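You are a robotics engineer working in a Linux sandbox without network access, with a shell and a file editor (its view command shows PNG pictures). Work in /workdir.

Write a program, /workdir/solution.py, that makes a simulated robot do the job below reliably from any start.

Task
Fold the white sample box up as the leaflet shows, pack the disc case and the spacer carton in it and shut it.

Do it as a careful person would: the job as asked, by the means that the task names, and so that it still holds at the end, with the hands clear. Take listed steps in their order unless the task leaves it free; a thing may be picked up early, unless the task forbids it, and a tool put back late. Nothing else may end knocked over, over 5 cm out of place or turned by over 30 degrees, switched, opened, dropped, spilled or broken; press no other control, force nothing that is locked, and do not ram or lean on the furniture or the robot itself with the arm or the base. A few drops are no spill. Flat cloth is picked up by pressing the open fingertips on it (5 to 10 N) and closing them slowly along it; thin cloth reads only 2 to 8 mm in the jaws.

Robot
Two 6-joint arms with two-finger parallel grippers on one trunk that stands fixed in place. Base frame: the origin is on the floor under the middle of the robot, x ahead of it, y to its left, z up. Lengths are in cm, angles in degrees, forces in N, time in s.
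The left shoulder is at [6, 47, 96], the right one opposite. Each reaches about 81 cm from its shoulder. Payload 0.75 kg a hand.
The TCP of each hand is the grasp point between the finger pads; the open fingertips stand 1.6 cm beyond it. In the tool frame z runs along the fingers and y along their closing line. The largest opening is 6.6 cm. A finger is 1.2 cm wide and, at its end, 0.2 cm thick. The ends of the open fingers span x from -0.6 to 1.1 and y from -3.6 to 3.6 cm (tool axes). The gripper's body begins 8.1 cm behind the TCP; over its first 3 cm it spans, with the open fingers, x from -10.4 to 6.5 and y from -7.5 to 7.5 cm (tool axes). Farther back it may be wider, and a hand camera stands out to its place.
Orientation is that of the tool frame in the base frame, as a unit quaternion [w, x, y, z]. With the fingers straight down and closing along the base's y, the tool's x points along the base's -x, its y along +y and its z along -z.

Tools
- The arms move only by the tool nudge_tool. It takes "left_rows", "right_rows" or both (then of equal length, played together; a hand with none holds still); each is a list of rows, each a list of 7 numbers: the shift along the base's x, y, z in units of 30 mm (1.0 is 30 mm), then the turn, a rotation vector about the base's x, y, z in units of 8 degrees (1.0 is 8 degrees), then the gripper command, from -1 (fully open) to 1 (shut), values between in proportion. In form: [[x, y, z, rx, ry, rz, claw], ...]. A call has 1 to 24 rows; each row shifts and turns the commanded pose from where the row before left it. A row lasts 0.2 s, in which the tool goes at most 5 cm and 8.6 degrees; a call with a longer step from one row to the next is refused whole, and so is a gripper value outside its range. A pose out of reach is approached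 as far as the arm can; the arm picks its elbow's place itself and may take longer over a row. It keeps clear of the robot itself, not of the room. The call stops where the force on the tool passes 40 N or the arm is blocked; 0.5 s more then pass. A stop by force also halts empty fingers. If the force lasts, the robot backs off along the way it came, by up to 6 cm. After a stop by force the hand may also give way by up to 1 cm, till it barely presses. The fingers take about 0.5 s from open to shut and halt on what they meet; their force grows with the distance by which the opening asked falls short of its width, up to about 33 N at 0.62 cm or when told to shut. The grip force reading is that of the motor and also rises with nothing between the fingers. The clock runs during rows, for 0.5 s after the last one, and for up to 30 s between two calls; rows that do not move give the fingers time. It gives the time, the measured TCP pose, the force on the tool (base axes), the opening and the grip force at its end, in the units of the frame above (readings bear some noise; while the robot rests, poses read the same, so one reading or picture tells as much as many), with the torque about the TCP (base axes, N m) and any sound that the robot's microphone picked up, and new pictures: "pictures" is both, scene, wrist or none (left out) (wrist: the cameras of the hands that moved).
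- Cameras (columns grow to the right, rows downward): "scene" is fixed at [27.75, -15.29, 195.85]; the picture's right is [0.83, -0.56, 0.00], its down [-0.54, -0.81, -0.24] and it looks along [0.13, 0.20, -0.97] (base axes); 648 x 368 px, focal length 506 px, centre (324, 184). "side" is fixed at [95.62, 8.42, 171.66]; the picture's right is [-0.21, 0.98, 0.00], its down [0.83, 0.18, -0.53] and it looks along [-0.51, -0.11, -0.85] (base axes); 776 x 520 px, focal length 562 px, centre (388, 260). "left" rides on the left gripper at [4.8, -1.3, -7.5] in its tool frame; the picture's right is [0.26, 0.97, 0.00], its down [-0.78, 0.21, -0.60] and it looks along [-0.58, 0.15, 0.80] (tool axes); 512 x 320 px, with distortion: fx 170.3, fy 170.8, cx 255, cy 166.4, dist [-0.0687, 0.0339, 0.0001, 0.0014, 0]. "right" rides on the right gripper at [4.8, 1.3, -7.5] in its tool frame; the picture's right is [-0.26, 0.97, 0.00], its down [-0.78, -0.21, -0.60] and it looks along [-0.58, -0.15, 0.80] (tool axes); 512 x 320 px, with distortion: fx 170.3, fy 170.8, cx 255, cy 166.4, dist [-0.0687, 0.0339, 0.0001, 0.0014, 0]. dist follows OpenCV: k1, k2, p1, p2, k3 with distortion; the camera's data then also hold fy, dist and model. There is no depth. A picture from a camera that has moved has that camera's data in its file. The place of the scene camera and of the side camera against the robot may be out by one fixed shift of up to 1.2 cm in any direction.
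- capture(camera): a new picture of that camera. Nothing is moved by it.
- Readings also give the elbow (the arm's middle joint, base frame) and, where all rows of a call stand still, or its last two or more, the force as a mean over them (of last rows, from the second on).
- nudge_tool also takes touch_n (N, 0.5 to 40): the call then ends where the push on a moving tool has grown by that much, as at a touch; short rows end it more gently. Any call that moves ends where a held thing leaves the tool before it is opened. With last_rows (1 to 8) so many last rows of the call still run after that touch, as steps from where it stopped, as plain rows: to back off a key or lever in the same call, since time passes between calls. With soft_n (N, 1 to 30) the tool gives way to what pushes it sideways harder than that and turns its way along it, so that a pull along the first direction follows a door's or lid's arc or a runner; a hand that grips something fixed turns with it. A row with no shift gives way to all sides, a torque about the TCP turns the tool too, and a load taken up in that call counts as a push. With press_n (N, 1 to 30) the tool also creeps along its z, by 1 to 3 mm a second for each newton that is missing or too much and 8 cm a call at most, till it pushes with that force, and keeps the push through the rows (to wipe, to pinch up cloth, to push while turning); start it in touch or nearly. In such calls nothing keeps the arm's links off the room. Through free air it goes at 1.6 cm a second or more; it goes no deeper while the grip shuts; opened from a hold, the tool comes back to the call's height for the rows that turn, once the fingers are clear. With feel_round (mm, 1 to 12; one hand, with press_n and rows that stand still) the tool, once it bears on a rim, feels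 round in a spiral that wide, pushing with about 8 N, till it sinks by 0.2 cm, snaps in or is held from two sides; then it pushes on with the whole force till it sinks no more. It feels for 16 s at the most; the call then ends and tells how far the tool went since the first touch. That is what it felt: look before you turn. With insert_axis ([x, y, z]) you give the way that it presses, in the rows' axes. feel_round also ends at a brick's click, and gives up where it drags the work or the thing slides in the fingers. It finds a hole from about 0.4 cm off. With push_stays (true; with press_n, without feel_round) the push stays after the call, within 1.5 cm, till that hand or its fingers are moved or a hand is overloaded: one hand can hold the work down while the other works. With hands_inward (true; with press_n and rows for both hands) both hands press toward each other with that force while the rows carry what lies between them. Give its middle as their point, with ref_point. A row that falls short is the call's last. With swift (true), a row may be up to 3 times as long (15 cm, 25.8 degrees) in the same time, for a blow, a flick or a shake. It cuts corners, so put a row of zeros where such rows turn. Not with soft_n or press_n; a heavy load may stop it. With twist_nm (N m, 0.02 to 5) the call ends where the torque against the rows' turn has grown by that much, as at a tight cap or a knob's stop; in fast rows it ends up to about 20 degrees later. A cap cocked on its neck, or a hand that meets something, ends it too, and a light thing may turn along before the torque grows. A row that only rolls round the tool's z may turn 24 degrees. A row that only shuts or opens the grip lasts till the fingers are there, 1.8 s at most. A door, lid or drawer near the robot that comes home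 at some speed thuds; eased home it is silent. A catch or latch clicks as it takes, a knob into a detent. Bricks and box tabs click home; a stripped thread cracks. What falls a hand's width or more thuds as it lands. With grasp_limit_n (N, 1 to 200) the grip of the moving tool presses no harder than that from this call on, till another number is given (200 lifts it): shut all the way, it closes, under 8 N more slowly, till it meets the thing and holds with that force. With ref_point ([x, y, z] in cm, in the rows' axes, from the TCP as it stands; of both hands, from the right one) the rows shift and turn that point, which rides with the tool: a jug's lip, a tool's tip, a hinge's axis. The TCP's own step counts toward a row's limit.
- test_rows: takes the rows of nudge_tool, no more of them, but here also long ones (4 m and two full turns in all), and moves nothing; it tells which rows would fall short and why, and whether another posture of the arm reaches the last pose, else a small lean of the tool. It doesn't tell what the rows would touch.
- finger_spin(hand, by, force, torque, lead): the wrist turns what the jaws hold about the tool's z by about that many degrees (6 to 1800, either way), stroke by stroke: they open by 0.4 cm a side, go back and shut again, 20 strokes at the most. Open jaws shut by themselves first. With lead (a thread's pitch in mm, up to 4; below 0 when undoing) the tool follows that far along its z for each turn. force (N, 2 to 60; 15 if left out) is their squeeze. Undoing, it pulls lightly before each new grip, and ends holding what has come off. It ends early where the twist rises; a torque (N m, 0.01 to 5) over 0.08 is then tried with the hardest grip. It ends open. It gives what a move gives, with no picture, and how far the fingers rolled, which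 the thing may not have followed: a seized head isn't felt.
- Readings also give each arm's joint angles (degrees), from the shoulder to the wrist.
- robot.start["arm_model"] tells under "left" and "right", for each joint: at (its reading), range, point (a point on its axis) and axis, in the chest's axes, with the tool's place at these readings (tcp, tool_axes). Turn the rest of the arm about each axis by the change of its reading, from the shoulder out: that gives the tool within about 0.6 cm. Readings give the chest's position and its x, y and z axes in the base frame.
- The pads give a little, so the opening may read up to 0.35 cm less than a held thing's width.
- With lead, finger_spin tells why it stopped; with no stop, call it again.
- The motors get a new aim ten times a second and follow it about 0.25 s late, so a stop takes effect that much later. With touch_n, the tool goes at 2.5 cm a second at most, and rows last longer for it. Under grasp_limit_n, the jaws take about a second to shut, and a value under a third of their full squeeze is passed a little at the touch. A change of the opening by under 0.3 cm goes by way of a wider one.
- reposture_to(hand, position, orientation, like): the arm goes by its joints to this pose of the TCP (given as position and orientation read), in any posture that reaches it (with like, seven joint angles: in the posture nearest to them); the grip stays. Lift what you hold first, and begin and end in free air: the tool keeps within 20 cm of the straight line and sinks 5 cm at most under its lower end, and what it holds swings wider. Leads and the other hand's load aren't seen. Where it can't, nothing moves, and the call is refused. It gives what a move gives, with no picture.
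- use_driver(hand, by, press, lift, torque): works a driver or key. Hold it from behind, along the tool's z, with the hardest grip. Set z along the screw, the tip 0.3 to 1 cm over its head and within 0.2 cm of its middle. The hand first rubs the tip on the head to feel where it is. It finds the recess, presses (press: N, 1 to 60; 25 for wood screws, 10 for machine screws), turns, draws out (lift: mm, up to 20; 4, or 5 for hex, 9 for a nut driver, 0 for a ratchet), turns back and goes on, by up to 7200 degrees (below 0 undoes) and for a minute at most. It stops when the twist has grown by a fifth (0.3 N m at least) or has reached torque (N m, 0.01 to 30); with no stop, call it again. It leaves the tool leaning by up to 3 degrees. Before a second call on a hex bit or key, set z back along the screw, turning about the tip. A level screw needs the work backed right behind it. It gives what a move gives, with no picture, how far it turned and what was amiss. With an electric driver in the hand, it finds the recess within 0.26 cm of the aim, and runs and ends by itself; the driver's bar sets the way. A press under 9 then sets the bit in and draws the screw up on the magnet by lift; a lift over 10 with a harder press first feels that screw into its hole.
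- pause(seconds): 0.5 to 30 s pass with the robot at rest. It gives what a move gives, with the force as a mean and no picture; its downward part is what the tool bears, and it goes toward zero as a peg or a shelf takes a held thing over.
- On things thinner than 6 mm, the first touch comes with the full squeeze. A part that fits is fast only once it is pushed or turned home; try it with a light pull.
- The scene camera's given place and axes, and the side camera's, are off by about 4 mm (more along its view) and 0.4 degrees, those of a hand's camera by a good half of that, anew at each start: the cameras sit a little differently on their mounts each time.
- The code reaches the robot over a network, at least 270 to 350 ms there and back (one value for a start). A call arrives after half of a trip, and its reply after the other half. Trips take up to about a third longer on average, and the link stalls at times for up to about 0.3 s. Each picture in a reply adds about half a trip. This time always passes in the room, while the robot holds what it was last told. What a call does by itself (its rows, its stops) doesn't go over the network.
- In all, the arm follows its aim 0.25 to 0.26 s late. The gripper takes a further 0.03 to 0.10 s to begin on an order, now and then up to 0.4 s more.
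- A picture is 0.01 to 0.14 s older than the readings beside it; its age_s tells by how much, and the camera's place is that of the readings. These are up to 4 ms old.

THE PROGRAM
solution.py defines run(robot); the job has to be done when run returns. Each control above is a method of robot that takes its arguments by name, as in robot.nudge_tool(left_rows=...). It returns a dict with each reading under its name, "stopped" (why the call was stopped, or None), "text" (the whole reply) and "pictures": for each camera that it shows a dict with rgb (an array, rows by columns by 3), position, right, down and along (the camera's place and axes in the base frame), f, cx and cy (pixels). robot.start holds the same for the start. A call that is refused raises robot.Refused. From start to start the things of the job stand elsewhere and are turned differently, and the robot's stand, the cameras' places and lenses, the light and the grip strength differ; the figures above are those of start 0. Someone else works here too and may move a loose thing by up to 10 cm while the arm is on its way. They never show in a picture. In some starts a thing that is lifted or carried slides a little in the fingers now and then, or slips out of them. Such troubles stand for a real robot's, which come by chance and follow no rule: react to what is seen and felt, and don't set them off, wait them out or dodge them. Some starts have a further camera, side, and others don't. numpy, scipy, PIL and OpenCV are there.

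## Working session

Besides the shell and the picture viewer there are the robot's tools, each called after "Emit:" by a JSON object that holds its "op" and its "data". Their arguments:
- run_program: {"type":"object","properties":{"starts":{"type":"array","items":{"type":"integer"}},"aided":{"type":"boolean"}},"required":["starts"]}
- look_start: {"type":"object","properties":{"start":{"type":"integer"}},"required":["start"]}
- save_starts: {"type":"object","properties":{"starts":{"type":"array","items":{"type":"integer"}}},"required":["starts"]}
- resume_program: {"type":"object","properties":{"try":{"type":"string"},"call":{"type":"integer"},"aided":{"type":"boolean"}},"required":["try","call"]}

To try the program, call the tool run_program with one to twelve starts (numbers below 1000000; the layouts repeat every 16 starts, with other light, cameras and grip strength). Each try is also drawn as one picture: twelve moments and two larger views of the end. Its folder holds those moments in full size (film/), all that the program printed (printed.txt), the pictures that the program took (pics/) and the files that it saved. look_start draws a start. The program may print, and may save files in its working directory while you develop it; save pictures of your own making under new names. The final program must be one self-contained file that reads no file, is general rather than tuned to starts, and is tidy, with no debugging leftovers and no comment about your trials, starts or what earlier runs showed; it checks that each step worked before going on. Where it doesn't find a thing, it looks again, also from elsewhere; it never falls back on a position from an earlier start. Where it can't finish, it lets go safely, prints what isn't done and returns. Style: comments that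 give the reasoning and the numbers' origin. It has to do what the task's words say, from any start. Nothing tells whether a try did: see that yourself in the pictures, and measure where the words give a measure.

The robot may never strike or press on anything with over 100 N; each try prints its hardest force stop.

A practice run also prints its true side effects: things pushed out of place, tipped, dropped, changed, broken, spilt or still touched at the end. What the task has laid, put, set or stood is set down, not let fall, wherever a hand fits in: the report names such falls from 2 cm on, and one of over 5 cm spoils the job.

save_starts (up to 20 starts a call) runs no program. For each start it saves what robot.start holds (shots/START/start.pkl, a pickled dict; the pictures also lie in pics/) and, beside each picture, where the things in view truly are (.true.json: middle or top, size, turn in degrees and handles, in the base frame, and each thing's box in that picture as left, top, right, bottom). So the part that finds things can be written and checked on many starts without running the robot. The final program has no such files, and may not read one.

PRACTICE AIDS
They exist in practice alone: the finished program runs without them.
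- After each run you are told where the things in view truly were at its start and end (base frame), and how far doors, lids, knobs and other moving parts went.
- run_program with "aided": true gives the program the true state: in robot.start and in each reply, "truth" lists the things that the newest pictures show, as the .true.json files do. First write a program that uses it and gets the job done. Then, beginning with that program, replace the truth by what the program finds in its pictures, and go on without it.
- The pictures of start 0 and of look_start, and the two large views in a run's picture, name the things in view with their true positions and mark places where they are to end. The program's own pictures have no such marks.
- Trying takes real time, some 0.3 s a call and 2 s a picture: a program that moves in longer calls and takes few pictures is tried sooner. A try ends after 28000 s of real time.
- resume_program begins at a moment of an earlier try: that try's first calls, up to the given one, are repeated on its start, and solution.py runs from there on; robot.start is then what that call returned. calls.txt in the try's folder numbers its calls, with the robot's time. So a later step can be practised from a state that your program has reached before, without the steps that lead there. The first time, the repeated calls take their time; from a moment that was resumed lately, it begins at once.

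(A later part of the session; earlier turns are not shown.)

```bash
cd /workdir; cat src/i_fold.py
```

```text
# ---------------------------------------------------------------- folding

PRESS = 24.0     # a planted fingertip holds about half of this sideways
NIPS = (26, 15), (28, 15), (24, 12), (28, 12)       # press and grip (N) that are tried in turn on a flat flap


def peak_for(rest):
    """A crease springs back to five eighths of the angle that it was bent to, less 4 degrees. Its
    friction also keeps it at any angle up to 15 degrees short of that."""
    return (rest + 4) / 0.625


class Folder(Finder):
    """The steps that fold the blank."""

    def __init__(self, robot):
        super().__init__(robot)
        self.roles = make_roles()
        self.todo = [*SIDES, *EARS, "inner", "raise", "front", *LID_FLAPS, "back", "lid"]      # as on the leaflet
        self.set = {}       # the angles to which flaps have sprung back

    def choose(self, step):
        """Hands and settings for a step. If none will do, the box is moved to where some will."""
        for _ in range(4):
            plan = self.plan(self.roles[step]) or not self.handles() and self.plan(self.roles[step], least=-0.7)
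            if plan:
                self.park(*(hand for hand in HANDS if hand not in dict(plan)))
                return plan
            self.relocate([step] + [other for other in self.todo if other != step and other in self.roles])
        raise Failed("no hand reaches the %s" % step)

    def handles(self):
        return [flap for flap in SIDES + LID_FLAPS if self.tracker.angles()[flap] > 45]

    def find_place(self, steps, pinch):
        """The nearest place to which the box can be drawn and where most of the next steps can be
        done: the boxes on the way there, the hand and the settings of its pinch."""
        B, c = self.tracker.box()
        outline = marks(fold(self.tracker.angles()))[0][::3]
        footing = np.array([(x, y, 0) for x in (-4, 4) for y in (0, 12)])

        def room(box):
            return min(self.clearance(outline @ box[0].T + box[1], 0) - 2, -self.table.distance(footing @ box[0].T + box[1]).max())

        moves = [(x, y, yaw) for x in range(-24, 25, 2) for y in range(-30, 31, 2) for yaw in range(-63, 64, 7)]
        least, best, most = min(0, room((B, c)) - 0.01), None, 0
        for x, y, yaw in sorted(moves, key=lambda m: np.hypot(np.hypot(m[0], m[1]), 0.3 * m[2])):
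            end = rot(EZ, yaw) @ B, c + vec(x, y, 0)
            if not (26 < end[1][0] < 56 and abs(end[1][1]) < 25) or room(end) < 0:
                continue
            if not all(self.plan(self.roles[step], end, 1.0) for step in steps[most::-1]):
                continue
            way = [(rot(EZ, s * yaw) @ B, c + s * vec(x, y, 0)) for s in np.linspace(0, 1, 8)]
            if min(map(room, way)) < least:
                continue
            pinches = []
            for hand in HANDS:
                costs = np.full((len(way), len(pinch.cost)), np.inf)
                for row, box in zip(costs, way):
                    index, cost, _ = self.options(hand, pinch, box, 0, ())
                    row[index] = cost
                pinches.append((costs.max(0).min(), hand, costs.max(0).argmin()))
            cost, hand, index = min(pinches)
            if cost < np.inf:
                best, most = (way, hand, pinch.settings[index]), most + 1
                while most < len(steps) and self.plan(self.roles[steps[most]], end, 1.0):
                    most += 1
                if most == len(steps):
                    break
        self.found = most
        return best

    def relocate(self, steps):
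        """Draws the box over the table by one of its upright flaps."""
        place = self.handles() and self.find_place(steps, pinch_role(self.handles(), self.tracker.angles()))
        if not place:
            raise Failed("the box cannot be brought to where a hand reaches the %s" % steps[0])
        way, hand, settings = place
        self.park(HANDS[hand == "left"])
        p, R = self.pinch(hand, settings)
        self.move(hand, *((c + B @ (p + 0.1 * EZ), B @ R) for B, c in way), step=1)
        self.settle(hand, within=0.3)
        self.note("drawn", hand, self.found)
        self.tracker.put(*way[-1])
        self.unpinch(hand, settings)
        self.measure(hand, {settings[0]: (self.tracker.angles()[settings[0]], 3)}, 1.5)

    def pinch(self, hand, settings):
        angles = self.tracker.angles()
        self.approach(hand, *pinch_pose(settings, angles, 5), 3.5)
        self.go(hand, pinch_pose(settings, angles), (None, None, 0), (), (), (), grasp_limit_n=25)
        if not 0.05 < self.arms[hand].gap < 0.6:
            raise Stopped("the fingers missed the %s" % settings[0])
        return pinch_pose(settings, angles)

    def unpinch(self, hand, settings):
        """Leaves a flap as far folded as it will stay; its friction keeps it where it is left."""
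        flap, angles = settings[0], self.tracker.angles()
        if self.set.get(flap, 0) > 75:
            angles[flap] = 89 if flap in SIDES else self.set[flap]
            self.go(hand, (*pinch_pose(settings, angles), None, 0 * EZ), (), step=0.3)
            self.tracker.expect(flap, angles[flap], 2)
        self.go(hand, (*pinch_pose(settings, angles), 3.5), (), pinch_pose(settings, angles, 5))

    def approach(self, hand, p, R, opening):
        """Takes a hand to a pose in free air by the box, and corrects it by its own camera."""
        if np.linalg.norm(self.local(hand)[0] - p) > 3 or np.trace(self.local(hand)[1].T @ R) < 2.8:
            self.travel(hand, *self.world(p, R)[:2], opening)
        self.go(hand, (p, R, opening))
        self.sight(hand, p, R)

    def sight(self, hand, p, R):
        for _ in range(3):
            self.settle(hand, *self.world(p, R)[:2])
            self.watch(hand)
            if np.linalg.norm(self.local(hand)[0] - p) < 0.35:
                break

    def measure(self, hand, guesses, slid=0.5):
        """Finds the box again, and the angles of hinges given as name: (guess, spread)."""
        self.tracker.disturb(slid, 3 * slid)
        for hinge, (guess, spread) in guesses.items():
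            self.tracker.expect(hinge, guess, spread)
        if slid > 0.6:
            self.look("scene")
        self.look(hand, guesses)

    def bent(self, flap):
        angles = self.tracker.angles()
        return angles[flap] + (angles["top"] if flap == "inner" else 0)

    def plant(self, hand, p, R, force):
        """Sets the fingertips down lightly, and only then presses: near its shoulder an arm is so
        stiff that 3 mm make 15 N. Returns how much higher than expected they have come to stand."""
        self.go(hand, (p, R), (None, None, None, -7 * EZ), step=0.4)
        higher = np.clip(self.local(hand)[0][2] - p[2], -0.6, 0.6)
        self.go(hand, (p + higher * EZ, R, None, -force * EZ), ())
        self.note("planted %.2f" % higher, hand, force)
        return higher

    def level(self, hand, flap, pose, tilt):
        """Rolls the pressed hand until the outer fingertip only just bears on the table. The
        torque about the TCP tells how the load is shared. Returns the tilt that was found."""
        arm, axis = self.arms[hand], self.tracker.box()[0] @ cross(PANELS[flap][2], EZ)
        below = False       # whether the outer tip has been felt to bear
        for _ in range(14):
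            outer = 0.5 + axis @ arm.torque / (PRESS * arm.gap)
            below |= outer > 0.3
            if below and outer < 0.3 or tilt < -7:
                break
            self.note("level %.2f" % outer, hand, tilt)
            tilt += (0.5 if outer > 0.75 else 0.25) if below else -0.7
            self.go(hand, pose(tilt), ())
        return tilt

    def stroke(self, hand, flap, settings, press, grip):
        """Plants one fingertip inside the hinge, nips the flap's edge with the other one and rolls
        the hand over the planted tip."""
        arm, (depth, _, inset), angle = self.arms[hand], edge_of(flap), self.bent(flap)
        flat, overhang, higher = angle < 6, depth * np.cos(np.radians(angle)), 0.0
        if not flat:    # the farther inside, the faster the flap rises; for the inner wall both hinges now bend
            inset = np.clip(OPEN - 0.65 - overhang, inset + 0.85 * (flap == "inner"), 2.2)
        span = inset + overhang
        tilt, wide = np.interp(angle, (6, 6.1, 10, 18), (-3, -0.5, 0, 3)), min(OPEN, span + 0.6 + angle / 30)

        def pose(tilt, gap=wide, lift=0.0):
            return straddle(flap, settings, inset, tilt, gap, lift + higher)[:2]

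        self.approach(hand, *pose(tilt, wide, 1.5 + depth * np.sin(np.radians(angle))), wide)
        self.sight(hand, *pose(tilt, wide, 0.8))
        higher = self.plant(hand, *pose(tilt), np.interp(angle, (6, 25), (PRESS, 17)))
        # The hand has to move in step with the jaws, or they drag the planted tip.
        if flat:
            tilt = self.level(hand, flap, pose, tilt)
            self.go(hand, (*pose(tilt, span), span - 1.5), (), (), (), (), grasp_limit_n=5)
            self.note("shut", hand, span)
            peak, tilt = self.pry(hand, PANELS[flap][2], pose, tilt, span, press, grip)
        else:
            self.go(hand, *((*pose(tilt, gap), gap) for gap in np.arange(span - 0.7, wide - 0.3, 0.4)[::-1]), (),
                    grasp_limit_n=np.interp(angle, (6, 25), (12, 7)))
            self.note("shut", hand, span)
            tilt = self.roll_up(hand, pose, tilt)
            peak = tilt + np.degrees(np.arccos(np.clip((arm.gap - inset * np.cos(np.radians(tilt))) / depth, 0, 1))) - 8
        # The flap is let go while the box is still held down, lest its spring push the box away.
        arm.opening, arm.twist = arm.gap, np.zeros(3)
        self.go(hand, (*pose(tilt, arm.gap), None, -9 * EZ), (*pose(tilt, OPEN), OPEN), (None, None, None, 0 * EZ), pose(tilt, OPEN, 1), step=0.4)
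        self.go(hand, pose(0, OPEN, 5.5))
        rest = max(angle, 0.625 * peak - 9 * (1 + 0.5 * (flap == "inner")))
        self.measure(hand, {flap: (rest, 8 if flat else 12)}, 1.0 if peak > 90 else 0.4)

    def pry(self, hand, out, pose, tilt, span, press, grip):
        """On a flat flap only friction carries the edge and holds the planted tip. It is scarcest at
        14 to 17 degrees, where the crease begins to yield, so there the hand presses as hard as the
        force stop allows, leans against the edge, and keeps its soft wrist from twisting under the
        one-sided load. What little set a slipped stroke leaves lets the next one get the fingertip
        under the edge. Returns the angle to which the flap has come, and the hand's tilt."""
        arm, B = self.arms[hand], self.tracker.box()[0]
        gap, peak, force, yaw = min(span, arm.gap + 0.1), 0, PRESS, 0
        if gap > span - 0.7:
            self.go(hand, pose(tilt + 1, gap))
            for end in np.r_[tilt + np.r_[2.5, 6:20:2], 24, 32, 40]:
                force = np.clip(force + 0.6 * ((press if end < 20 else 22) - arm.force[2]), 18, 34)
                yaw += 0.3 * arm.torque[2]
                arm.twist = B @ (force * gap / 2 * cross(out, EZ) + yaw * EZ)
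                self.go(hand, *((*pose(t, gap * (1 - 0.05 * (t / 33) ** 2)), None, -force * EZ - 3 * out)
                                for t in np.linspace(tilt, end, 4)[1:]), grasp_limit_n=grip)
                tilt = end
                self.note("tilt", hand, tilt)
                if self.reply[hand + "_grip_force"] < 3:
                    break
                peak = 1.2 * tilt
        return peak, tilt

    def roll_up(self, hand, pose, tilt):
        """The edge of a flap that stands ajar slides up the finger once it meets it steeply enough.
        So the jaws shut on as long as they can, and the hand rolls on whenever they stall."""
        arm = self.arms[hand]
        while tilt < 38:
            gap = arm.gap
            if gap < arm.opening + 0.5 and arm.opening > 1.6:
                end = max(1.2, arm.opening - 1.2)
                self.go(hand, *((*pose(tilt, g), g) for g in ((gap + end) / 2, end)), (), ())
            else:
                tilts = np.linspace(tilt, 40 if gap < 1.8 else min(40, tilt + 9), 12 if gap < 1.8 else 5)[1:]
                self.go(hand, *(pose(t, gap) for t in tilts))
                tilt = tilts[-1]
            self.note("roll", hand, tilt)
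        return tilt

    def overbend(self, hand, flap, settings, peak, seconds=8):
        """Plants one fingertip as far inside the hinge as the jaws allow, and with the other one
        presses the standing flap down toward it. The lever is two thirds of that inset, which
        keeps the hand's tilt under 42 degrees."""
        depth, angle, (_, hinge, out, _) = edge_of(flap)[0], self.bent(flap), PANELS[flap]
        double = flap == "inner"        # its two hinges act like one between them, above the board
        shift, rise, higher = 0.35 * double, 0.35 * double, 0.0
        M, t = fold(self.tracker.angles())[flap]
        overhang = (M @ (hinge + depth * out - CARD / 2 * EZ) + t - hinge) @ out
        inset = min(5.0 if double else 5.6, OPEN - 0.55 - overhang - shift)       # the outer finger passes the edge by 0.55 cm
        lever, inward = 0.67 * inset - CARD / 2 - rise, -out
        if inset < depth - 0.3:         # the flap's edge would meet the planted finger
            peak = min(peak, 157)

        def pose(tilt, gap, lift=0.0):
            return straddle(flap, settings, inset + shift, tilt, gap, lift + higher)

        self.approach(hand, *pose(3, OPEN, 6.2))
        self.go(hand, pose(3, OPEN, 0.7))
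        higher = self.plant(hand, *pose(3, OPEN)[:2], 18)
        way = []
        for theta in np.radians(np.arange(peak, angle, -6)[::-1]):
            side = CARD / 2 + rise
            x, z = inset + lever * np.cos(theta) + side * np.sin(theta), rise + lever * np.sin(theta) - side * np.cos(theta) - CARD / 2
            help_ = 2 * np.sin(theta) * np.clip((np.degrees(theta) - angle) / 40, 0, 1)
            way.append((*pose(np.degrees(np.arctan2(z, x)), np.hypot(x, z)), help_ * inward - 18 * EZ))
        self.go(hand, *way, (), step=1, grasp_limit_n=200)
        self.note("over", hand, peak)
        self.call("pause", seconds=seconds)
        self.note("held", hand, peak)
        self.go(hand, *((*point[:3], -10 * EZ) for point in way[::-2]), (None, None, None, 0 * EZ), step=1)
        self.go(hand, pose(20, 6.2, 1), pose(3, OPEN, 3), pose(3, OPEN, 6.2), (pose(3, OPEN, 6.5)[0] + 3 * inward,))
        # A side that is laid right over swings its ears outward, as they meet the blank.
        ears = {ear: (np.interp(peak, (140, 165), (0, -35)), 10) for ear in EARS if PANELS[ear][0] == flap}
        self.measure(hand, {flap: (max(angle, 0.625 * peak - 9 * (1 + double)), 6), **ears}, 1.0)

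    def crease(self, flap, goal, within=4):
        """Bends a flap that lies flat until it stays at the angle goal."""
        extra = 0
        for attempt in range(20):
            angle = self.set[flap] = self.bent(flap)
            if angle > goal - within:
                return
            (hand, settings), = self.choose(flap)
            try:
                if angle < 50:
                    self.stroke(hand, flap, settings, *NIPS[attempt % len(NIPS)])
                else:
                    self.overbend(hand, flap, settings, min(178, peak_for(goal) + 8 + 12 * (flap == "inner") + extra))
                    extra += min(4, goal - self.bent(flap))
            except Stopped:
                self.withdraw(hand, OPEN)
                self.go(hand, straddle(flap, settings, 1, 0, OPEN, 6.2))
                self.measure(hand, {flap: (angle + 10, 15)}, 1.5)
            if self.bent(flap) < angle + 2:     # the fingertip holds at some places and postures, and not at others
                role = self.roles[flap][0]
                role.cost += [0.6 * (along == settings[0]) + 0.2 * (flip == settings[2]) for along, _, flip in role.settings]
        raise Failed("the %s would not stay folded" % flap)

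    def hold(self, hand, p, R, gap):
        """Presses the blank to the table with both fingertips."""
        self.approach(hand, p + HOVER * EZ, R, gap)
        self.go(hand, (p + 0.7 * EZ,))
        self.go(hand, (p,), (None, None, None, -14 * EZ), step=0.4)

    def let_go(self, hand):
        self.go(hand, (None, None, None, 0 * EZ), (self.local(hand)[0] + HOVER * EZ,))

    def push(self, hand, poses, limit=6.0):
        """Follows poses against a resistance. The arm gives way by up to a centimetre for 3 N, so
        the force that it is missing is added as it goes, up to limit."""
        arm = self.arms[hand]
        for pose in poses:
            J = arm.fk(arm.q)[2][:3]
            miss = (arm.target()[0] - arm.pose()[0]) * [1, 1, 0]
            load = arm.load + 0.7 * np.linalg.solve(J / STIFFNESS @ J.T, miss)
            self.move(hand, (*self.world(*pose)[:3], load * min(1, limit / (np.linalg.norm(load) + 1e-9))), step=1)
            self.note("push", hand, np.linalg.norm(arm.load))

    def fold_ear(self, ear):
        """One hand pinches the side and presses it down while the other one pushes the ear round.
        An ear short of 80 degrees blocks its wall; a front ear past 90 is in the inner wall's way."""
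        (hand, R), (holder, settings) = self.choose(ear)
        goal = 89 if "front" in ear else 91
        side, peak = PANELS[ear][0], peak_for(goal) + 6
        held = HELD if "front" in self.todo else 90     # the locked front wall keeps the sides upright
        if self.in_way(hand, holder, pinch_pose(settings, self.tracker.angles())):
            self.park(hand)
        self.pinch(holder, settings)
        self.go(holder, pinch_pose(settings, {side: held}), (None, None, None, -12 * EZ), step=0.3)
        self.tracker.expect(side, held, 3)
        for _ in range(3):
            angle = self.tracker.angles()[ear]
            angle = -62 if angle < 20 else angle - 25
            self.approach(hand, *ear_pose(ear, R, held, angle, 3.5))
            self.go(hand, *(ear_pose(ear, R, held, a) for a in np.arange(angle, 135, 12)))
            self.push(hand, [ear_pose(ear, R, held, peak)] * 3, 3)
            self.go(hand, *((*ear_pose(ear, R, held, a), 0 * EZ) for a in np.arange(peak, 62, -15)), ear_pose(ear, R, held, 65, 4))
            self.measure(hand, {ear: (goal, 7), side: (held, 3)}, 0.2)
            if self.tracker.angles()[ear] > goal - 7:
                break
            peak = min(165, peak + goal - self.tracker.angles()[ear])
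        else:
            raise Failed("the %s would not stay folded" % ear)
        self.unpinch(holder, settings)

    def in_way(self, hand, holder, spot):
        arm = self.arms[holder]
        q = arm.ik(*self.world(*spot)[:2])[0] - arm.error
        return between(self.arms[hand].balls(self.arms[hand].q), arm.balls(q)) < 9

    def brace(self, step):
        """Chooses both hands for a step and has the second one hold the floor down."""
        (hand, settings), (holder, spot), *rest = self.choose(step)
        if not self.arms[holder].load.any() or np.linalg.norm(self.local(holder)[0] - spot[0]) > 1 or np.trace(self.local(holder)[1].T @ spot[1]) < 2.9:
            for each in HANDS:
                if self.arms[each].load.any():
                    self.let_go(each)
            if self.in_way(hand, holder, spot):
                self.park(hand)
            self.hold(holder, *spot)
        return hand, settings, *rest

    def overlook(self):
        """Takes a hand to where its camera has the whole box in view."""
        (hand, pose), = self.choose("view")
        self.travel(hand, *self.world(*pose)[:2], OPEN)
        return hand

    def check(self, least):
        """Has flaps folded anew that have been knocked back to less than these angles."""
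        self.measure(self.overlook(), {flap: (self.tracker.angles()[flap], 4) for flap in least}, 0.3)
        low = [flap for flap, angle in least.items() if self.tracker.angles()[flap] < angle]
        if low:
            self.redo(low, "the %s has been knocked back" % low[0])

    def raise_front(self):
        """Lifts the front wall by the inner wall, so that it stays ajar and a fingertip gets under it."""
        self.check(dict.fromkeys(EARS[2:], 78))
        hand, settings = self.brace("raise")
        angle = self.tracker.angles()["front"]
        self.approach(hand, *front_pinch(settings, angle, 4.5)[:2], 4)
        self.go(hand, (*front_pinch(settings, angle)[:2], 4), (None, None, 0), (), (), (), grasp_limit_n=20)
        self.note("pinched", hand, 0)
        self.go(hand, *(front_pinch(settings, a) for a in np.linspace(angle, 42, 8)), step=0.5)
        self.note("raised", hand, 50)
        self.call("pause", seconds=4)
        self.go(hand, *(front_pinch(settings, a) for a in (34, 26, 18)), (None, None, 4), (), (*front_pinch(settings, 18, 4.5)[:2], OPEN))
        self.measure(hand, {"front": (20, 5), "inner": (self.tracker.angles()["inner"] - 5, 5)}, 0.2)

    def see_front(self):
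        """The front wall may lie flat, stand ajar, have sprung back, be wedged between the sides, or be locked."""
        rolled = self.tracker.angles()["top"], self.tracker.angles()["inner"]
        self.see_from_afar(FRONT, [(angle, *rolled) for angle in (0, 18, 35)] + [(52, 30, 88), (88, 30, 88), (90, 90, 90)])

    def redo(self, steps, reason):
        self.todo[:0] = steps
        raise Stopped(reason)

    def lock_front(self):
        """Raises the front wall with the outer finger, then rolls the inner wall over the ears
        with the inner finger and squeezes its tabs into the slots."""
        angle, clicks = self.tracker.angles()["front"], self.clicks
        if angle > 80 and self.bent("inner") > 165 and clicks:     # it had locked before something stopped the step
            return
        if angle < 9:
            self.redo(["raise"], "the front wall has not stayed ajar")
        hand, settings, (helper, (top, R)) = self.brace("front")
        u, z = spoke(5.9, angle)
        self.approach(hand, *front_pose(settings, u + 1.2, z + HOVER, 32, OPEN))
        self.go(hand, front_pose(settings, u + 1.2, max(z - 0.8, 0.5), 32, OPEN))
        self.settle(hand)
        self.note("beside", hand, 0)
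        self.go(hand, *(front_lift(settings, a) for a in np.arange(angle - 5, 70, 6)), step=0.7, grasp_limit_n=25)
        self.note("lift", hand, 70)
        self.push(hand, [front_lift(settings, a) for a in (76, 82, 84, 84)], 4)
        self.push(hand, [front_roll(settings, a) for a in (70, 85, 100, 110, 120, 130, 140, 150, 160, 170, 180)], 4)
        self.go(hand, (None, None, 0), (), (), ())
        self.note("squeezed", hand, 0)
        for hinge, angle in (("front", 90), ("top", 55), ("inner", 124)):
            self.tracker.expect(hinge, angle, 1)
        self.let_go(helper)
        self.approach(helper, top + 3.5 * EZ, R, 0)
        self.go(helper, (top + 0.8 * EZ,))
        self.go(helper, (top,))
        # The inner wall only slides down while the jaws ease off. A light press brings its tabs
        # to the floor, the squeeze then draws them over the slots, and a hard press snaps them in.
        for press in (27, 30, 32):
            self.go(helper, (None, None, None, -15 * EZ), (), step=0.3)
            self.go(hand, (None, None, 1.02), (), (), (None, None, 1.35), ())
            self.note("open", hand, 1.35)
            self.arms[hand].goal = self.arms[hand].q.copy()
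            self.go(hand, (front_roll(settings, 180)[0], None, 1.35), (None, None, 0), (), (), (), grasp_limit_n=200)
            self.note("squeezed", hand, 0)
            self.go(helper, (None, None, None, -press * EZ), ())
            self.note("pressed", helper, press)
            self.go(hand, (None, None, 1.02), (), (), (None, None, 1.35), ())
            self.note("open", hand, 1.35)
            if self.clicks > clicks:
                break
        self.go(hand, (None, None, 0), (), (), (), (None, None, 1.02), (), (), (None, None, 1.35), ())     # for the second tab
        self.let_go(helper)
        p, R, _ = front_roll(settings, 180)
        self.go(hand, (p, R, None, 0 * EZ), (p, R, 2.6), (), (p + 6 * EZ,), (None, None, OPEN))
        if self.clicks == clicks:
            raise Stopped("the front wall's tabs have not clicked home")
        for hinge in FRONT + SIDES + EARS[2:]:
            self.tracker.expect(hinge, 90, 0.7)
        self.measure(hand, {}, 0.6)
```

```bash
cd /workdir; cat src/k_job.py; cat src/h_find.py
```

```text
# ---------------------------------------------------------------- the job

class Job(Packer):
    """Takes the steps in turn, and takes a step again if something stopped it."""

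    def tidy(self):
        """Clears the items out of the place where the blank is folded. One that has been moved is
        moved again if it can now get farther, as by the other hand."""
        def worth(item):
            now = self.aside(item, item.ground())
            if now >= 2 or item.name not in self.stowed:
                return now < 2
            stowage = self.find_stowage(item)
            return stowage and self.aside(item, stowage[3]) > now + 4

        for _ in range(6 * ("front" in self.todo)):
            items = list(filter(worth, self.loose))
            if not items:
                break
            self.clear(items)

    def next_step(self):
        """The box can be moved only by a flap that stands, so any flap in reach may come first."""
        if self.handles():
            return self.todo[0]
        # The box creeps a little under the strokes, so a flap with reach to spare is better.
        for flaps, spare in ((SIDES, 2), (SIDES, 0.7), (LID_FLAPS, 1), (SIDES + LID_FLAPS, 0), (SIDES + LID_FLAPS, -0.7)):
            for flap in flaps:
                if self.plan(self.roles[flap], least=spare):
                    return flap
        raise Failed("no hand reaches a flap of the box")

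    def glance(self):
        """Someone may have moved an item."""
        view = self.picture("scene")
        for item in self.loose:
            before = item.c
            if self.spot_item(view, item) and np.linalg.norm(item.c - before) > 3:
                self.stowed.discard(item.name)

    def perform(self, step):
        # The front wall locks only between upright sides. The tuck has to meet the front wall
        # from outside, so it stays short of square.
        goals = {**dict.fromkeys(SIDES, (94, 4)), "inner": (90, 4), **dict.fromkeys(LID_FLAPS, (92, 4)), "tuck": (80, 3)}
        if step in goals:
            self.crease(step, *goals[step])
        elif step in EARS:
            self.fold_ear(step)
        elif step in ("raise", "front", "back", "lid"):
            {"raise": self.raise_front, "front": self.lock_front, "back": self.raise_back, "lid": self.shut}[step]()
        else:
            self.pack(next(item for item in self.items if item.name == step))

    def free_hands(self):
        """Puts back what a hand still carries, and lifts the hands off the work. Returns those."""
        if self.carried and self.arms[self.carried[0]].grips():
            with suppress(Stopped):
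                self.place(*self.carried)
        self.carried = None
        low = [hand for hand, arm in self.arms.items() if arm.pose()[0][2] < TABLE + 22]
        for arm in self.arms.values():
            arm.held = np.zeros((0, 3))
        for hand in sorted(low, key=lambda h: self.arms[h].load[2], reverse=True):
            with suppress(Stopped):
                self.withdraw(hand)
        return low

    def recover(self, step):
        """After a stop, nothing is taken for granted that the step may have changed."""
        hinges = chain(step) if step in EARS else [step] * (step in HINGES and step not in FRONT[:1] + LID)
        guesses = {hinge: (self.tracker.angles()[hinge], 12) for hinge in hinges}
        for hand in sorted(self.free_hands(), key=lambda h: np.linalg.norm(self.local(h)[0]))[:1]:
            if guesses:
                self.measure(hand, guesses, 1.0)
        if step in ("raise", "front"):
            self.see_front()
        if step in LID or "back" not in self.todo:
            self.see_lid()
        self.park(*HANDS)
        self.tracker.disturb(0.5, 1.5)
        self.look("scene")
        if self.tracker.share < 0.75:
            self.seek("box", self.spot_box_nearby)
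        for item in self.loose:
            self.seek_item(item)

    def work(self):
        step, stopped, stops = None, False, Counter()
        while self.todo:
            try:
                if stopped:
                    self.recover(step)
                step, stopped = None, False
                self.glance()
                self.tidy()
                step = self.next_step()
                self.perform(step)
                self.todo.remove(step)
            except Failed as stop:
                self.note("STOP " + str(stop), "left", stops[step])
                stops[step] += 1
                stopped = True
                if stops[step] > 7:
                    raise
        self.park(*HANDS)


def run(robot):
    job = Job(robot)
    try:
        job.survey()
        job.work()
    except (Failed, robot.Refused) as failure:
        with suppress(Failed, robot.Refused):
            job.free_hands()
            job.park(*HANDS)
        print("Not done, because %s: %s" % (failure, ", ".join(job.todo)))

# ---------------------------------------------------------------- finding the things

def tints(view):
    """Maps of a picture, 1 where it is clearly so: wood, white board (wood: -1), blue, yellow."""
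    smooth = cv2.GaussianBlur(view.rgb, (0, 0), 0.6)
    r, g, b = np.moveaxis(smooth / smooth[view.blue >= np.percentile(view.blue, 98)].mean(0), -1, 0)
    warm = (r - b) / (r + b + 0.2)      # the table's top has 0.25 to 0.35, a beige floor 0.12
    wood = ((warm - 0.13) / 0.07).clip(0, 1)
    return {"wood": wood, "white": (1 - wood) * ((b - 0.42) / 0.15).clip(0, 1) * (view.dark == 0) - wood,
            "blue": ((b - r) / (r + b + 0.4) / 0.1 - 0.35).clip(0, 1),
            "yellow": ((2 * g - r - b) / (r + g + b + 0.5) / 0.07 - 0.3).clip(0, 1)}


def places_round(middle, reach, step):
    steps = np.arange(-reach, reach + step / 2, step)
    return np.stack(np.meshgrid(middle[0] + steps, middle[1] + steps, TABLE), -1).reshape(-1, 3)


def matches(view, image, rim, ring, places, yaws, step):
    """Places on the table and yaws at which the points rim lie on the most of an image and the
    points ring on the least, best first, each with the difference of the two means."""
    points, weights = np.vstack([rim, ring]), np.r_[np.ones(len(rim)) / len(rim), -np.ones(len(ring)) / len(ring)]

    def scores(places, yaws, order):
        grids = (view.pixels(places[:, None] + points @ rot(EZ, yaw).T) for yaw in yaws)
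        return np.array([view.sample(image, uv, order) * view.shows(uv, 0) @ weights for uv in grids])

    coarse = scores(places, yaws, 0)
    while True:
        j, i = np.unravel_index(coarse.argmax(), coarse.shape)
        c, yaw = places[i], yaws[j]
        coarse[np.ix_(np.abs(wrap(yaws - yaw)) < 30, np.linalg.norm(places - c, axis=1) < 4 * step)] = -2
        for part in (2, 4, 8):
            near, turns = places_round(c, 3 * step / part, step / part), yaw + (yaws[1] - yaws[0]) / part * np.arange(-3, 4)
            fine = scores(near, turns, 1)
            j, i = np.unravel_index(fine.argmax(), fine.shape)
            c, yaw = near[i], turns[j]
        yield c, yaw, fine.max()


def border(half, spacing):
    """Points along a rectangle round the origin."""
    x, y = (np.linspace(-h, h, int(2 * h / spacing) + 2) for h in half[:2])
    return np.array([(a, b, 0) for a in x for b in y[[0, -1]]] + [(a, b, 0) for a in x[[0, -1]] for b in y[1:-1]])


class Item:
    """A block to be packed: its size, its colour, its spot on the box's floor, its axes and middle."""

    def __init__(self, name, size, tint, spot):
        self.name, self.size, self.tint, self.spot = name, vec(*size), tint, vec(0, spot, CARD)
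        self.R, self.c = np.eye(3), None

    def corners(self):
        return (np.mgrid[-1:2:2, -1:2:2, -1:2:2].reshape(3, -1).T * self.size / 2) @ self.R.T + self.c

    def yaw(self):
        return np.degrees(np.arctan2(self.R[1, 0], self.R[0, 0]))

    def ground(self):
        """Level axes along it, and the point under its middle."""
        return rot(EZ, self.yaw()), self.c - self.size[2] / 2 * EZ

    def attach(self, arm):
        p, R = arm.pose()
        self.in_hand, arm.held = (R.T @ self.R, (self.c - p) @ R), (self.corners() - p) @ R

    def follow(self, arm):
        p, R = arm.pose()
        self.R, self.c = R @ self.in_hand[0], p + R @ self.in_hand[1]

    def spot_in(self, view, places, step):
        """Finds it lying flat by the coloured rim of its top."""
        top = self.size[2] * EZ
        image = cv2.dilate(tints(view)[self.tint], np.ones((2, 2)))
        c, yaw, score = next(matches(view, image, border(self.size / 2 - 0.3, 1.2) + top, border(self.size / 2 + 1.8, 2) + top,
                                     places, np.arange(0, 180, 8), step))
        self.score = score
        if score > 0.33:
            self.R, self.c = rot(EZ, yaw), c + top / 2
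        return score > 0.33

    def silhouette(self, eye):
        """Points along its outline as seen from eye, and the outline's direction at each."""
        side = (eye - self.c) @ self.R
        rows = []
        for k, i, j in ((0, 1, 2), (1, 2, 0), (2, 0, 1)):
            for a in (1, -1):
                for b in (1, -1):
                    if (a * side[i] > self.size[i] / 2) != (b * side[j] > self.size[j] / 2):
                        e = self.R.T * self.size[:, None] / 2
                        rows += [(self.c + a * e[i] + b * e[j] + s * e[k], self.R[:, k])
                                 for s in np.linspace(-0.85, 0.85, int(self.size[k] / 0.4))]
        return np.array(rows).transpose(1, 0, 2)

    def fit(self, view, spread):
        """Fits its outline to a close picture; spread is how far it may be off, in cm along and in
        radians about the base's axes. Returns the share of the outline that was found."""
        image, start, z = cv2.GaussianBlur(tints(view)[self.tint], (0, 0), 0.8), (self.R, self.c), np.zeros(6)
        for radius in (24, 18, 12, 8, 5, 3, 2.5):
            X, along = self.silhouette(view.p)
            uv = view.pixels(X)
            normal = (view.pixels(X + 0.05 * along) - uv)[:, ::-1] * [1, -1]
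            normal *= (np.sign(((uv - view.pixels(self.c)) * normal).sum(1)) / (np.linalg.norm(normal, axis=1) + 1e-9))[:, None]
            offsets = np.arange(-radius, radius + 0.1, 0.5)
            grid = uv[:, None] + normal[:, None] * offsets[:, None]
            clear = view.shows(grid, 5) & (view.sample(view.dark, grid + 4 * normal[:, None], 0) == 0)
            slope = -np.gradient(view.sample(image, grid), 0.5, axis=1) * clear
            miss, found = offsets[(slope * np.exp(-0.3 * (offsets / radius) ** 2)).argmax(1)], slope.max(1) > 0.1
            g = np.stack([((view.pixels(X + 0.01 * e) - uv) * normal).sum(1) / 0.01 for e in np.eye(3)], 1)
            A, step = np.hstack([g, cross(X - self.c, g)]) * spread, np.zeros(6)
            for _ in range(5):
                weight = 0.2 * found / (1 + ((miss - A @ step) / (radius / 3)) ** 2)
                step = np.linalg.solve(A.T @ (A * weight[:, None]) + np.eye(6), A.T @ (weight * miss) - z)
            z = z + step
            self.R, self.c = turn((z * spread)[3:]) @ start[0], start[1] + (z * spread)[:3]
        found &= np.abs(miss - A @ step) < 1.5
        share = found.sum() / max(30, clear[:, len(offsets) // 2].sum())
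        self.last = uv, found, z
        if share < 0.5:
            self.R, self.c = start
        return share


def make_items():
    """Side by side across the box, they leave room for the fingers, the wings and the tuck."""
    return [Item("disc case", (12.8, 5.4, 2.3), "blue", 3.5), Item("spacer carton", (11.5, 5.0, 2.2), "yellow", -3.0)]


class Finder(Planner):
    """Finds the table, the box, the leaflet and the items."""

    def __init__(self, robot):
        super().__init__(robot)
        self.items = make_items()
        self.loose = list(self.items)       # those that are not yet packed
        self.leaflet_score = 0

    def on_table(self, step, beyond):
        places = places_round((50, 5), 65, step)
        return places[self.table.distance(places) < beyond]

    def spot_table(self, view):
        """The top is what the wood spans. Where something light lies beyond an edge, a wall stands."""
        places, maps = places_round((50, 5), 75, 0.5), tints(view)
        uv = view.pixels(places)
        wood = ((view.sample(maps["wood"], uv) > 0.6) & view.shows(uv)).reshape(301, 301).astype(np.uint8)
        _, labels, stats, _ = cv2.connectedComponentsWithStats(cv2.morphologyEx(wood, cv2.MORPH_OPEN, np.ones((5, 5))))
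        seen = places[(labels.ravel() > 0) & (stats[labels.ravel(), 4] > 400), :2]      # patches of over 100 cm^2
        if len(seen) < 4000:
            return False
        corners = cv2.approxPolyDP(cv2.convexHull(seen.astype(np.float32)), 0.8, True)[:, 0]
        corners, planes = np.c_[corners, np.full(len(corners), TABLE)], []
        for i, (a, b) in enumerate(zip(corners, np.roll(corners, -1, 0))):
            out = unit(cross(b - a, EZ))
            if out[0] > -0.95 or a[0] > 23:     # else it only passes out of sight, under the platform
                planes.append((*out, out @ a))
            wall, uv = Solid([(*-out, -out @ a)]), view.pixels(np.linspace(a, b, 20) + 8 * out)
            if ((view.sample(maps["white"], uv) > 0.5) & view.shows(uv)).mean() > 0.5 and np.linalg.norm(b - a) > 20:
                if min(wall.distance(arm.shoulder) for arm in self.arms.values()) > 8:
                    self.solids["wall %d" % i] = wall
        self.table = Solid(planes)
        return True

    def spot_box(self, view, places, yaws):
        """Finds the box, folded as it is believed to be, by its white shape against the wood."""
        tracker = self.tracker
        (B, c), before = tracker.box(), (tracker.x, tracker.P)
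        eye = (view.p - c) @ B
        grid = np.mgrid[-24:25:2, -28:45:2, 0:1][..., 0].transpose(1, 2, 0).astype(float)
        shape = (first_hit(fold(tracker.angles()), eye, grid.reshape(-1, 3))[0] >= 0).reshape(grid.shape[:2])
        found = matches(view, tints(view)["white"], grid[shape & ~binary_erosion(shape)],
                        grid[binary_dilation(shape) & ~shape], places, yaws, 2)
        most, best = 0, before
        for _, (c, yaw, _) in zip(range(8), found):
            tracker.x, tracker.P = (a.copy() for a in before)
            tracker.put(rot(EZ, yaw), c)
            tracker.disturb(1.5, 4)
            tracker.update(view)
            share, count = tracker.share, tracker.count
            if share > 0.7 and count > 80 and share * count > most:
                most, best = share * count, (tracker.x, tracker.P)
            if share > 0.85 and count > 150:
                break
        tracker.x, tracker.P = best
        tracker.publish()
        return most > 0

    def spot_leaflet(self, view):
        """The leaflet is a sheet of 42 by 29.7 cm that leans back to a height of 26.5 cm. Its upper
        part may stand against a white wall, so only the wood round its lower part counts. Seen
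        whole, it scores 2."""
        def sheet(points):
            return np.array([(x, -9.65 + 0.45 * up, 0.89 * max(up, 0)) for x, up in points])

        across = np.linspace(-19, 19, 9)
        rim = sheet([(x, up) for x in across for up in (1.5, 12, 24)] + [(x, up) for x in (-20.5, -19.5, 19.5, 20.5) for up in (4, 9, 15)])
        ring = sheet([(x, -3) for x in across] + [(x, up) for x in (-22.5, -21.5, 21.5, 22.5) for up in (1, 5, 9)])
        places = self.on_table(2, 6)
        places = places[cdist(places, marks(self.tracker.placed())[0][::5]).min(1) > 9]
        c, yaw, score = next(matches(view, tints(view)["white"], rim, ring, places, np.arange(0, 360, 6), 2))
        if score > max(1.25, self.leaflet_score):
            self.leaflet_score = score
            self.leaflet = c, yaw
            self.solids["leaflet"] = Solid([(1, 0, 0, 20.4), (-1, 0, 0, 20.4), (0, 1, 0, 10), (0, -0.89, 0.45, 9.2), (0, 0, 1, 27)],
                                           c, rot(EZ, yaw))
        return self.leaflet_score > 1.4

    def spot_item(self, view, item):
        found = item.spot_in(view, self.on_table(1, 2), 1)
        if found:
            self.solids[item.name] = Solid.block(item.size, item.c, item.R)
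        return found

    def views(self):
        """Pictures of the table, for as long as something is looked for: from the fixed cameras,
        again with the arms out of their way, and from the hands' cameras."""
        fixed = [camera for camera in ("scene", "side") if camera in self.robot.start["pictures"]]
        yield from map(self.picture, fixed)
        if not any(len(arm.held) or arm.load.any() for arm in self.arms.values()):
            self.park(*HANDS)
            yield from map(self.picture, fixed)
            for hand, arm in self.arms.items():
                for x, y in ((22, 10), (30, 40), (42, 20)):
                    self.travel(hand, arm.shoulder + vec(x, -y * np.sign(arm.shoulder[1]), 9), DOWN, OPEN)
                    yield self.picture(hand)
                    yield self.picture("scene")
                self.park(hand)

    def seek(self, name, spot):
        if not any(map(spot, self.views())):
            raise Failed("the %s is not to be seen" % name)

    def seek_item(self, item):
        self.seek(item.name, lambda view: self.spot_item(view, item))

    def locate(self, hand, item):
        """Fits an item that lies flat to a picture from a hand's camera."""
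        view, before = self.picture(hand), item.c
        spread = np.r_[1, 1, 0.3, np.radians((1, 1, 4))]
        share = item.fit(view, spread)
        if share < 0.6:
            if not item.spot_in(view, places_round(before, 14, 1), 1) or item.fit(view, spread) < 0.6:
                item.c = before
                raise Stopped("the %s is not where it was" % item.name)
        self.note("located %.2f" % share, hand, np.linalg.norm(item.c - before))
        self.solids[item.name] = Solid.block(item.size, item.c, item.R)
        if np.linalg.norm(item.c - before) > 3:
            raise Stopped("the %s has moved" % item.name)

    def spot_box_nearby(self, view):
        yaws = np.degrees(self.tracker.x[3]) + np.arange(-48, 49, 6)
        return self.spot_box(view, places_round(self.tracker.box()[1], 14, 2), yaws)

    def watch(self, hand):
        """A look at the box with a hand's camera. If that fits badly, the scene camera tells
        whether the box is still where it was."""
        view = self.look(hand)
        share, (B, c) = self.tracker.share, self.tracker.box()
        if share < 0.7:
            scene = self.look("scene")
            share = max(share, self.tracker.share)
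            if self.tracker.share < 0.75 and not self.spot_box_nearby(scene) and share < 0.55:
                raise Stopped("the box is not where it was")
            if np.linalg.norm(self.tracker.box()[1] - c) + 15 * np.linalg.norm(rotvec(B.T @ self.tracker.box()[0])) > 2.5:
                raise Stopped("the box has moved")
        return view

    def cover(self, view, white):
        """The white board, less the wood, within the outline of the modelled box. Beside one mark
        lie about 15 px of it for each 2 cm that the outline is off."""
        mask = np.zeros(white.shape, np.uint8)
        for name, (R, t) in self.tracker.placed().items():
            cv2.fillPoly(mask, [np.rint(view.pixels(PANELS[name][3] @ R[:, :2].T + t)).astype(np.int32)], 1)
        return white[mask > 0].sum() / 15

    def see(self, camera, hinges, states):
        """Tells in which of several states, given as angles, some hinges are. If none fits, the
        box may have been dragged; it is then sought in each of them."""
        view, cases = self.picture(camera), [{hinge: (angle, 4) for hinge, angle in zip(hinges, state)} for state in states]
        white = tints(view)["white"]

        def decide():
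            self.tracker.disturb(0.5, 1.5)
            self.tracker.best_case(view, cases, lambda: 0 if camera in HANDS else self.cover(view, white))
            return self.tracker.share

        if decide() < 0.68 and camera not in HANDS and all(arm.pose()[0][2] > TABLE + 25 for arm in self.arms.values()):
            for case in cases:
                for hinge, guess in case.items():
                    self.tracker.expect(hinge, *guess)
                if self.spot_box_nearby(view):
                    break
            decide()
        self.note("seen " + " ".join("%.0f" % self.tracker.angles()[hinge] for hinge in hinges), "left", self.tracker.share)

    def see_from_afar(self, hinges, states):
        for hands in ((), HANDS):       # once for the hands to get away, and once with a free view
            self.park(*hands)
            self.see("scene", hinges, states)

    def calibrate(self, hand, count=5):
        """Looks at the blank in postures that differ widely, which tells the joints' zero errors."""
        arm, rng = self.arms[hand], self.tracker.rng
        poses = [(rng.uniform((-9, -16, 6), (9, 22, 10)), rot(EZ, rng.uniform(-180, 180)) @ DOWN @ rot(EY, rng.uniform(5, 35)))
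                 for _ in range(1500)]
        role = Role([(0, pose, [(*pose, OPEN)]) for pose in poses], {})
        seen = [arm.q * [1, 1, 1, 0, 1, 0]]
        for _ in range(count):
            index = self.options(hand, role, self.tracker.box(), 1.5, ())[0]
            if not len(index):
                break
            B, c = self.tracker.box()
            q = arm.ik(role.p[index, 0] @ B.T + c, B @ role.R[index, 0])[0]
            pick = cdist(q * [3, 3, 3, 1, 1, 0.5], np.array(seen) * [3, 3, 3, 1, 1, 0.5]).min(1).argmax() if len(seen) > 1 else 0
            seen.append(q[pick])
            self.travel(hand, *self.world(*role.settings[index[pick]])[:2], OPEN)
            with suppress(Stopped):
                self.watch(hand)
        self.park(hand)

    def survey(self):
        """Until the leaflet is found, the hands stay above its height."""
        self.solids["leaflet"] = Solid([(0, 0, 1, TABLE + 27)])
        self.park(*HANDS)
        self.seek("table", self.spot_table)
        self.seek("box", lambda view: self.spot_box(view, self.on_table(2, 8), np.arange(0, 360, 6)))
        if not any(map(self.spot_leaflet, self.views())) and not self.leaflet_score:
            raise Failed("the leaflet is not to be seen")
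        for item in self.items:
            self.seek_item(item)
        for hand in HANDS:
            self.calibrate(hand)
        # The scene camera's place against the arms is known now, and with it that of all it shows.
        view = self.look("scene")
        self.leaflet_score -= 0.15
        self.spot_table(view)
        self.spot_leaflet(view)
        for item in self.items:
            self.spot_item(view, item)
```

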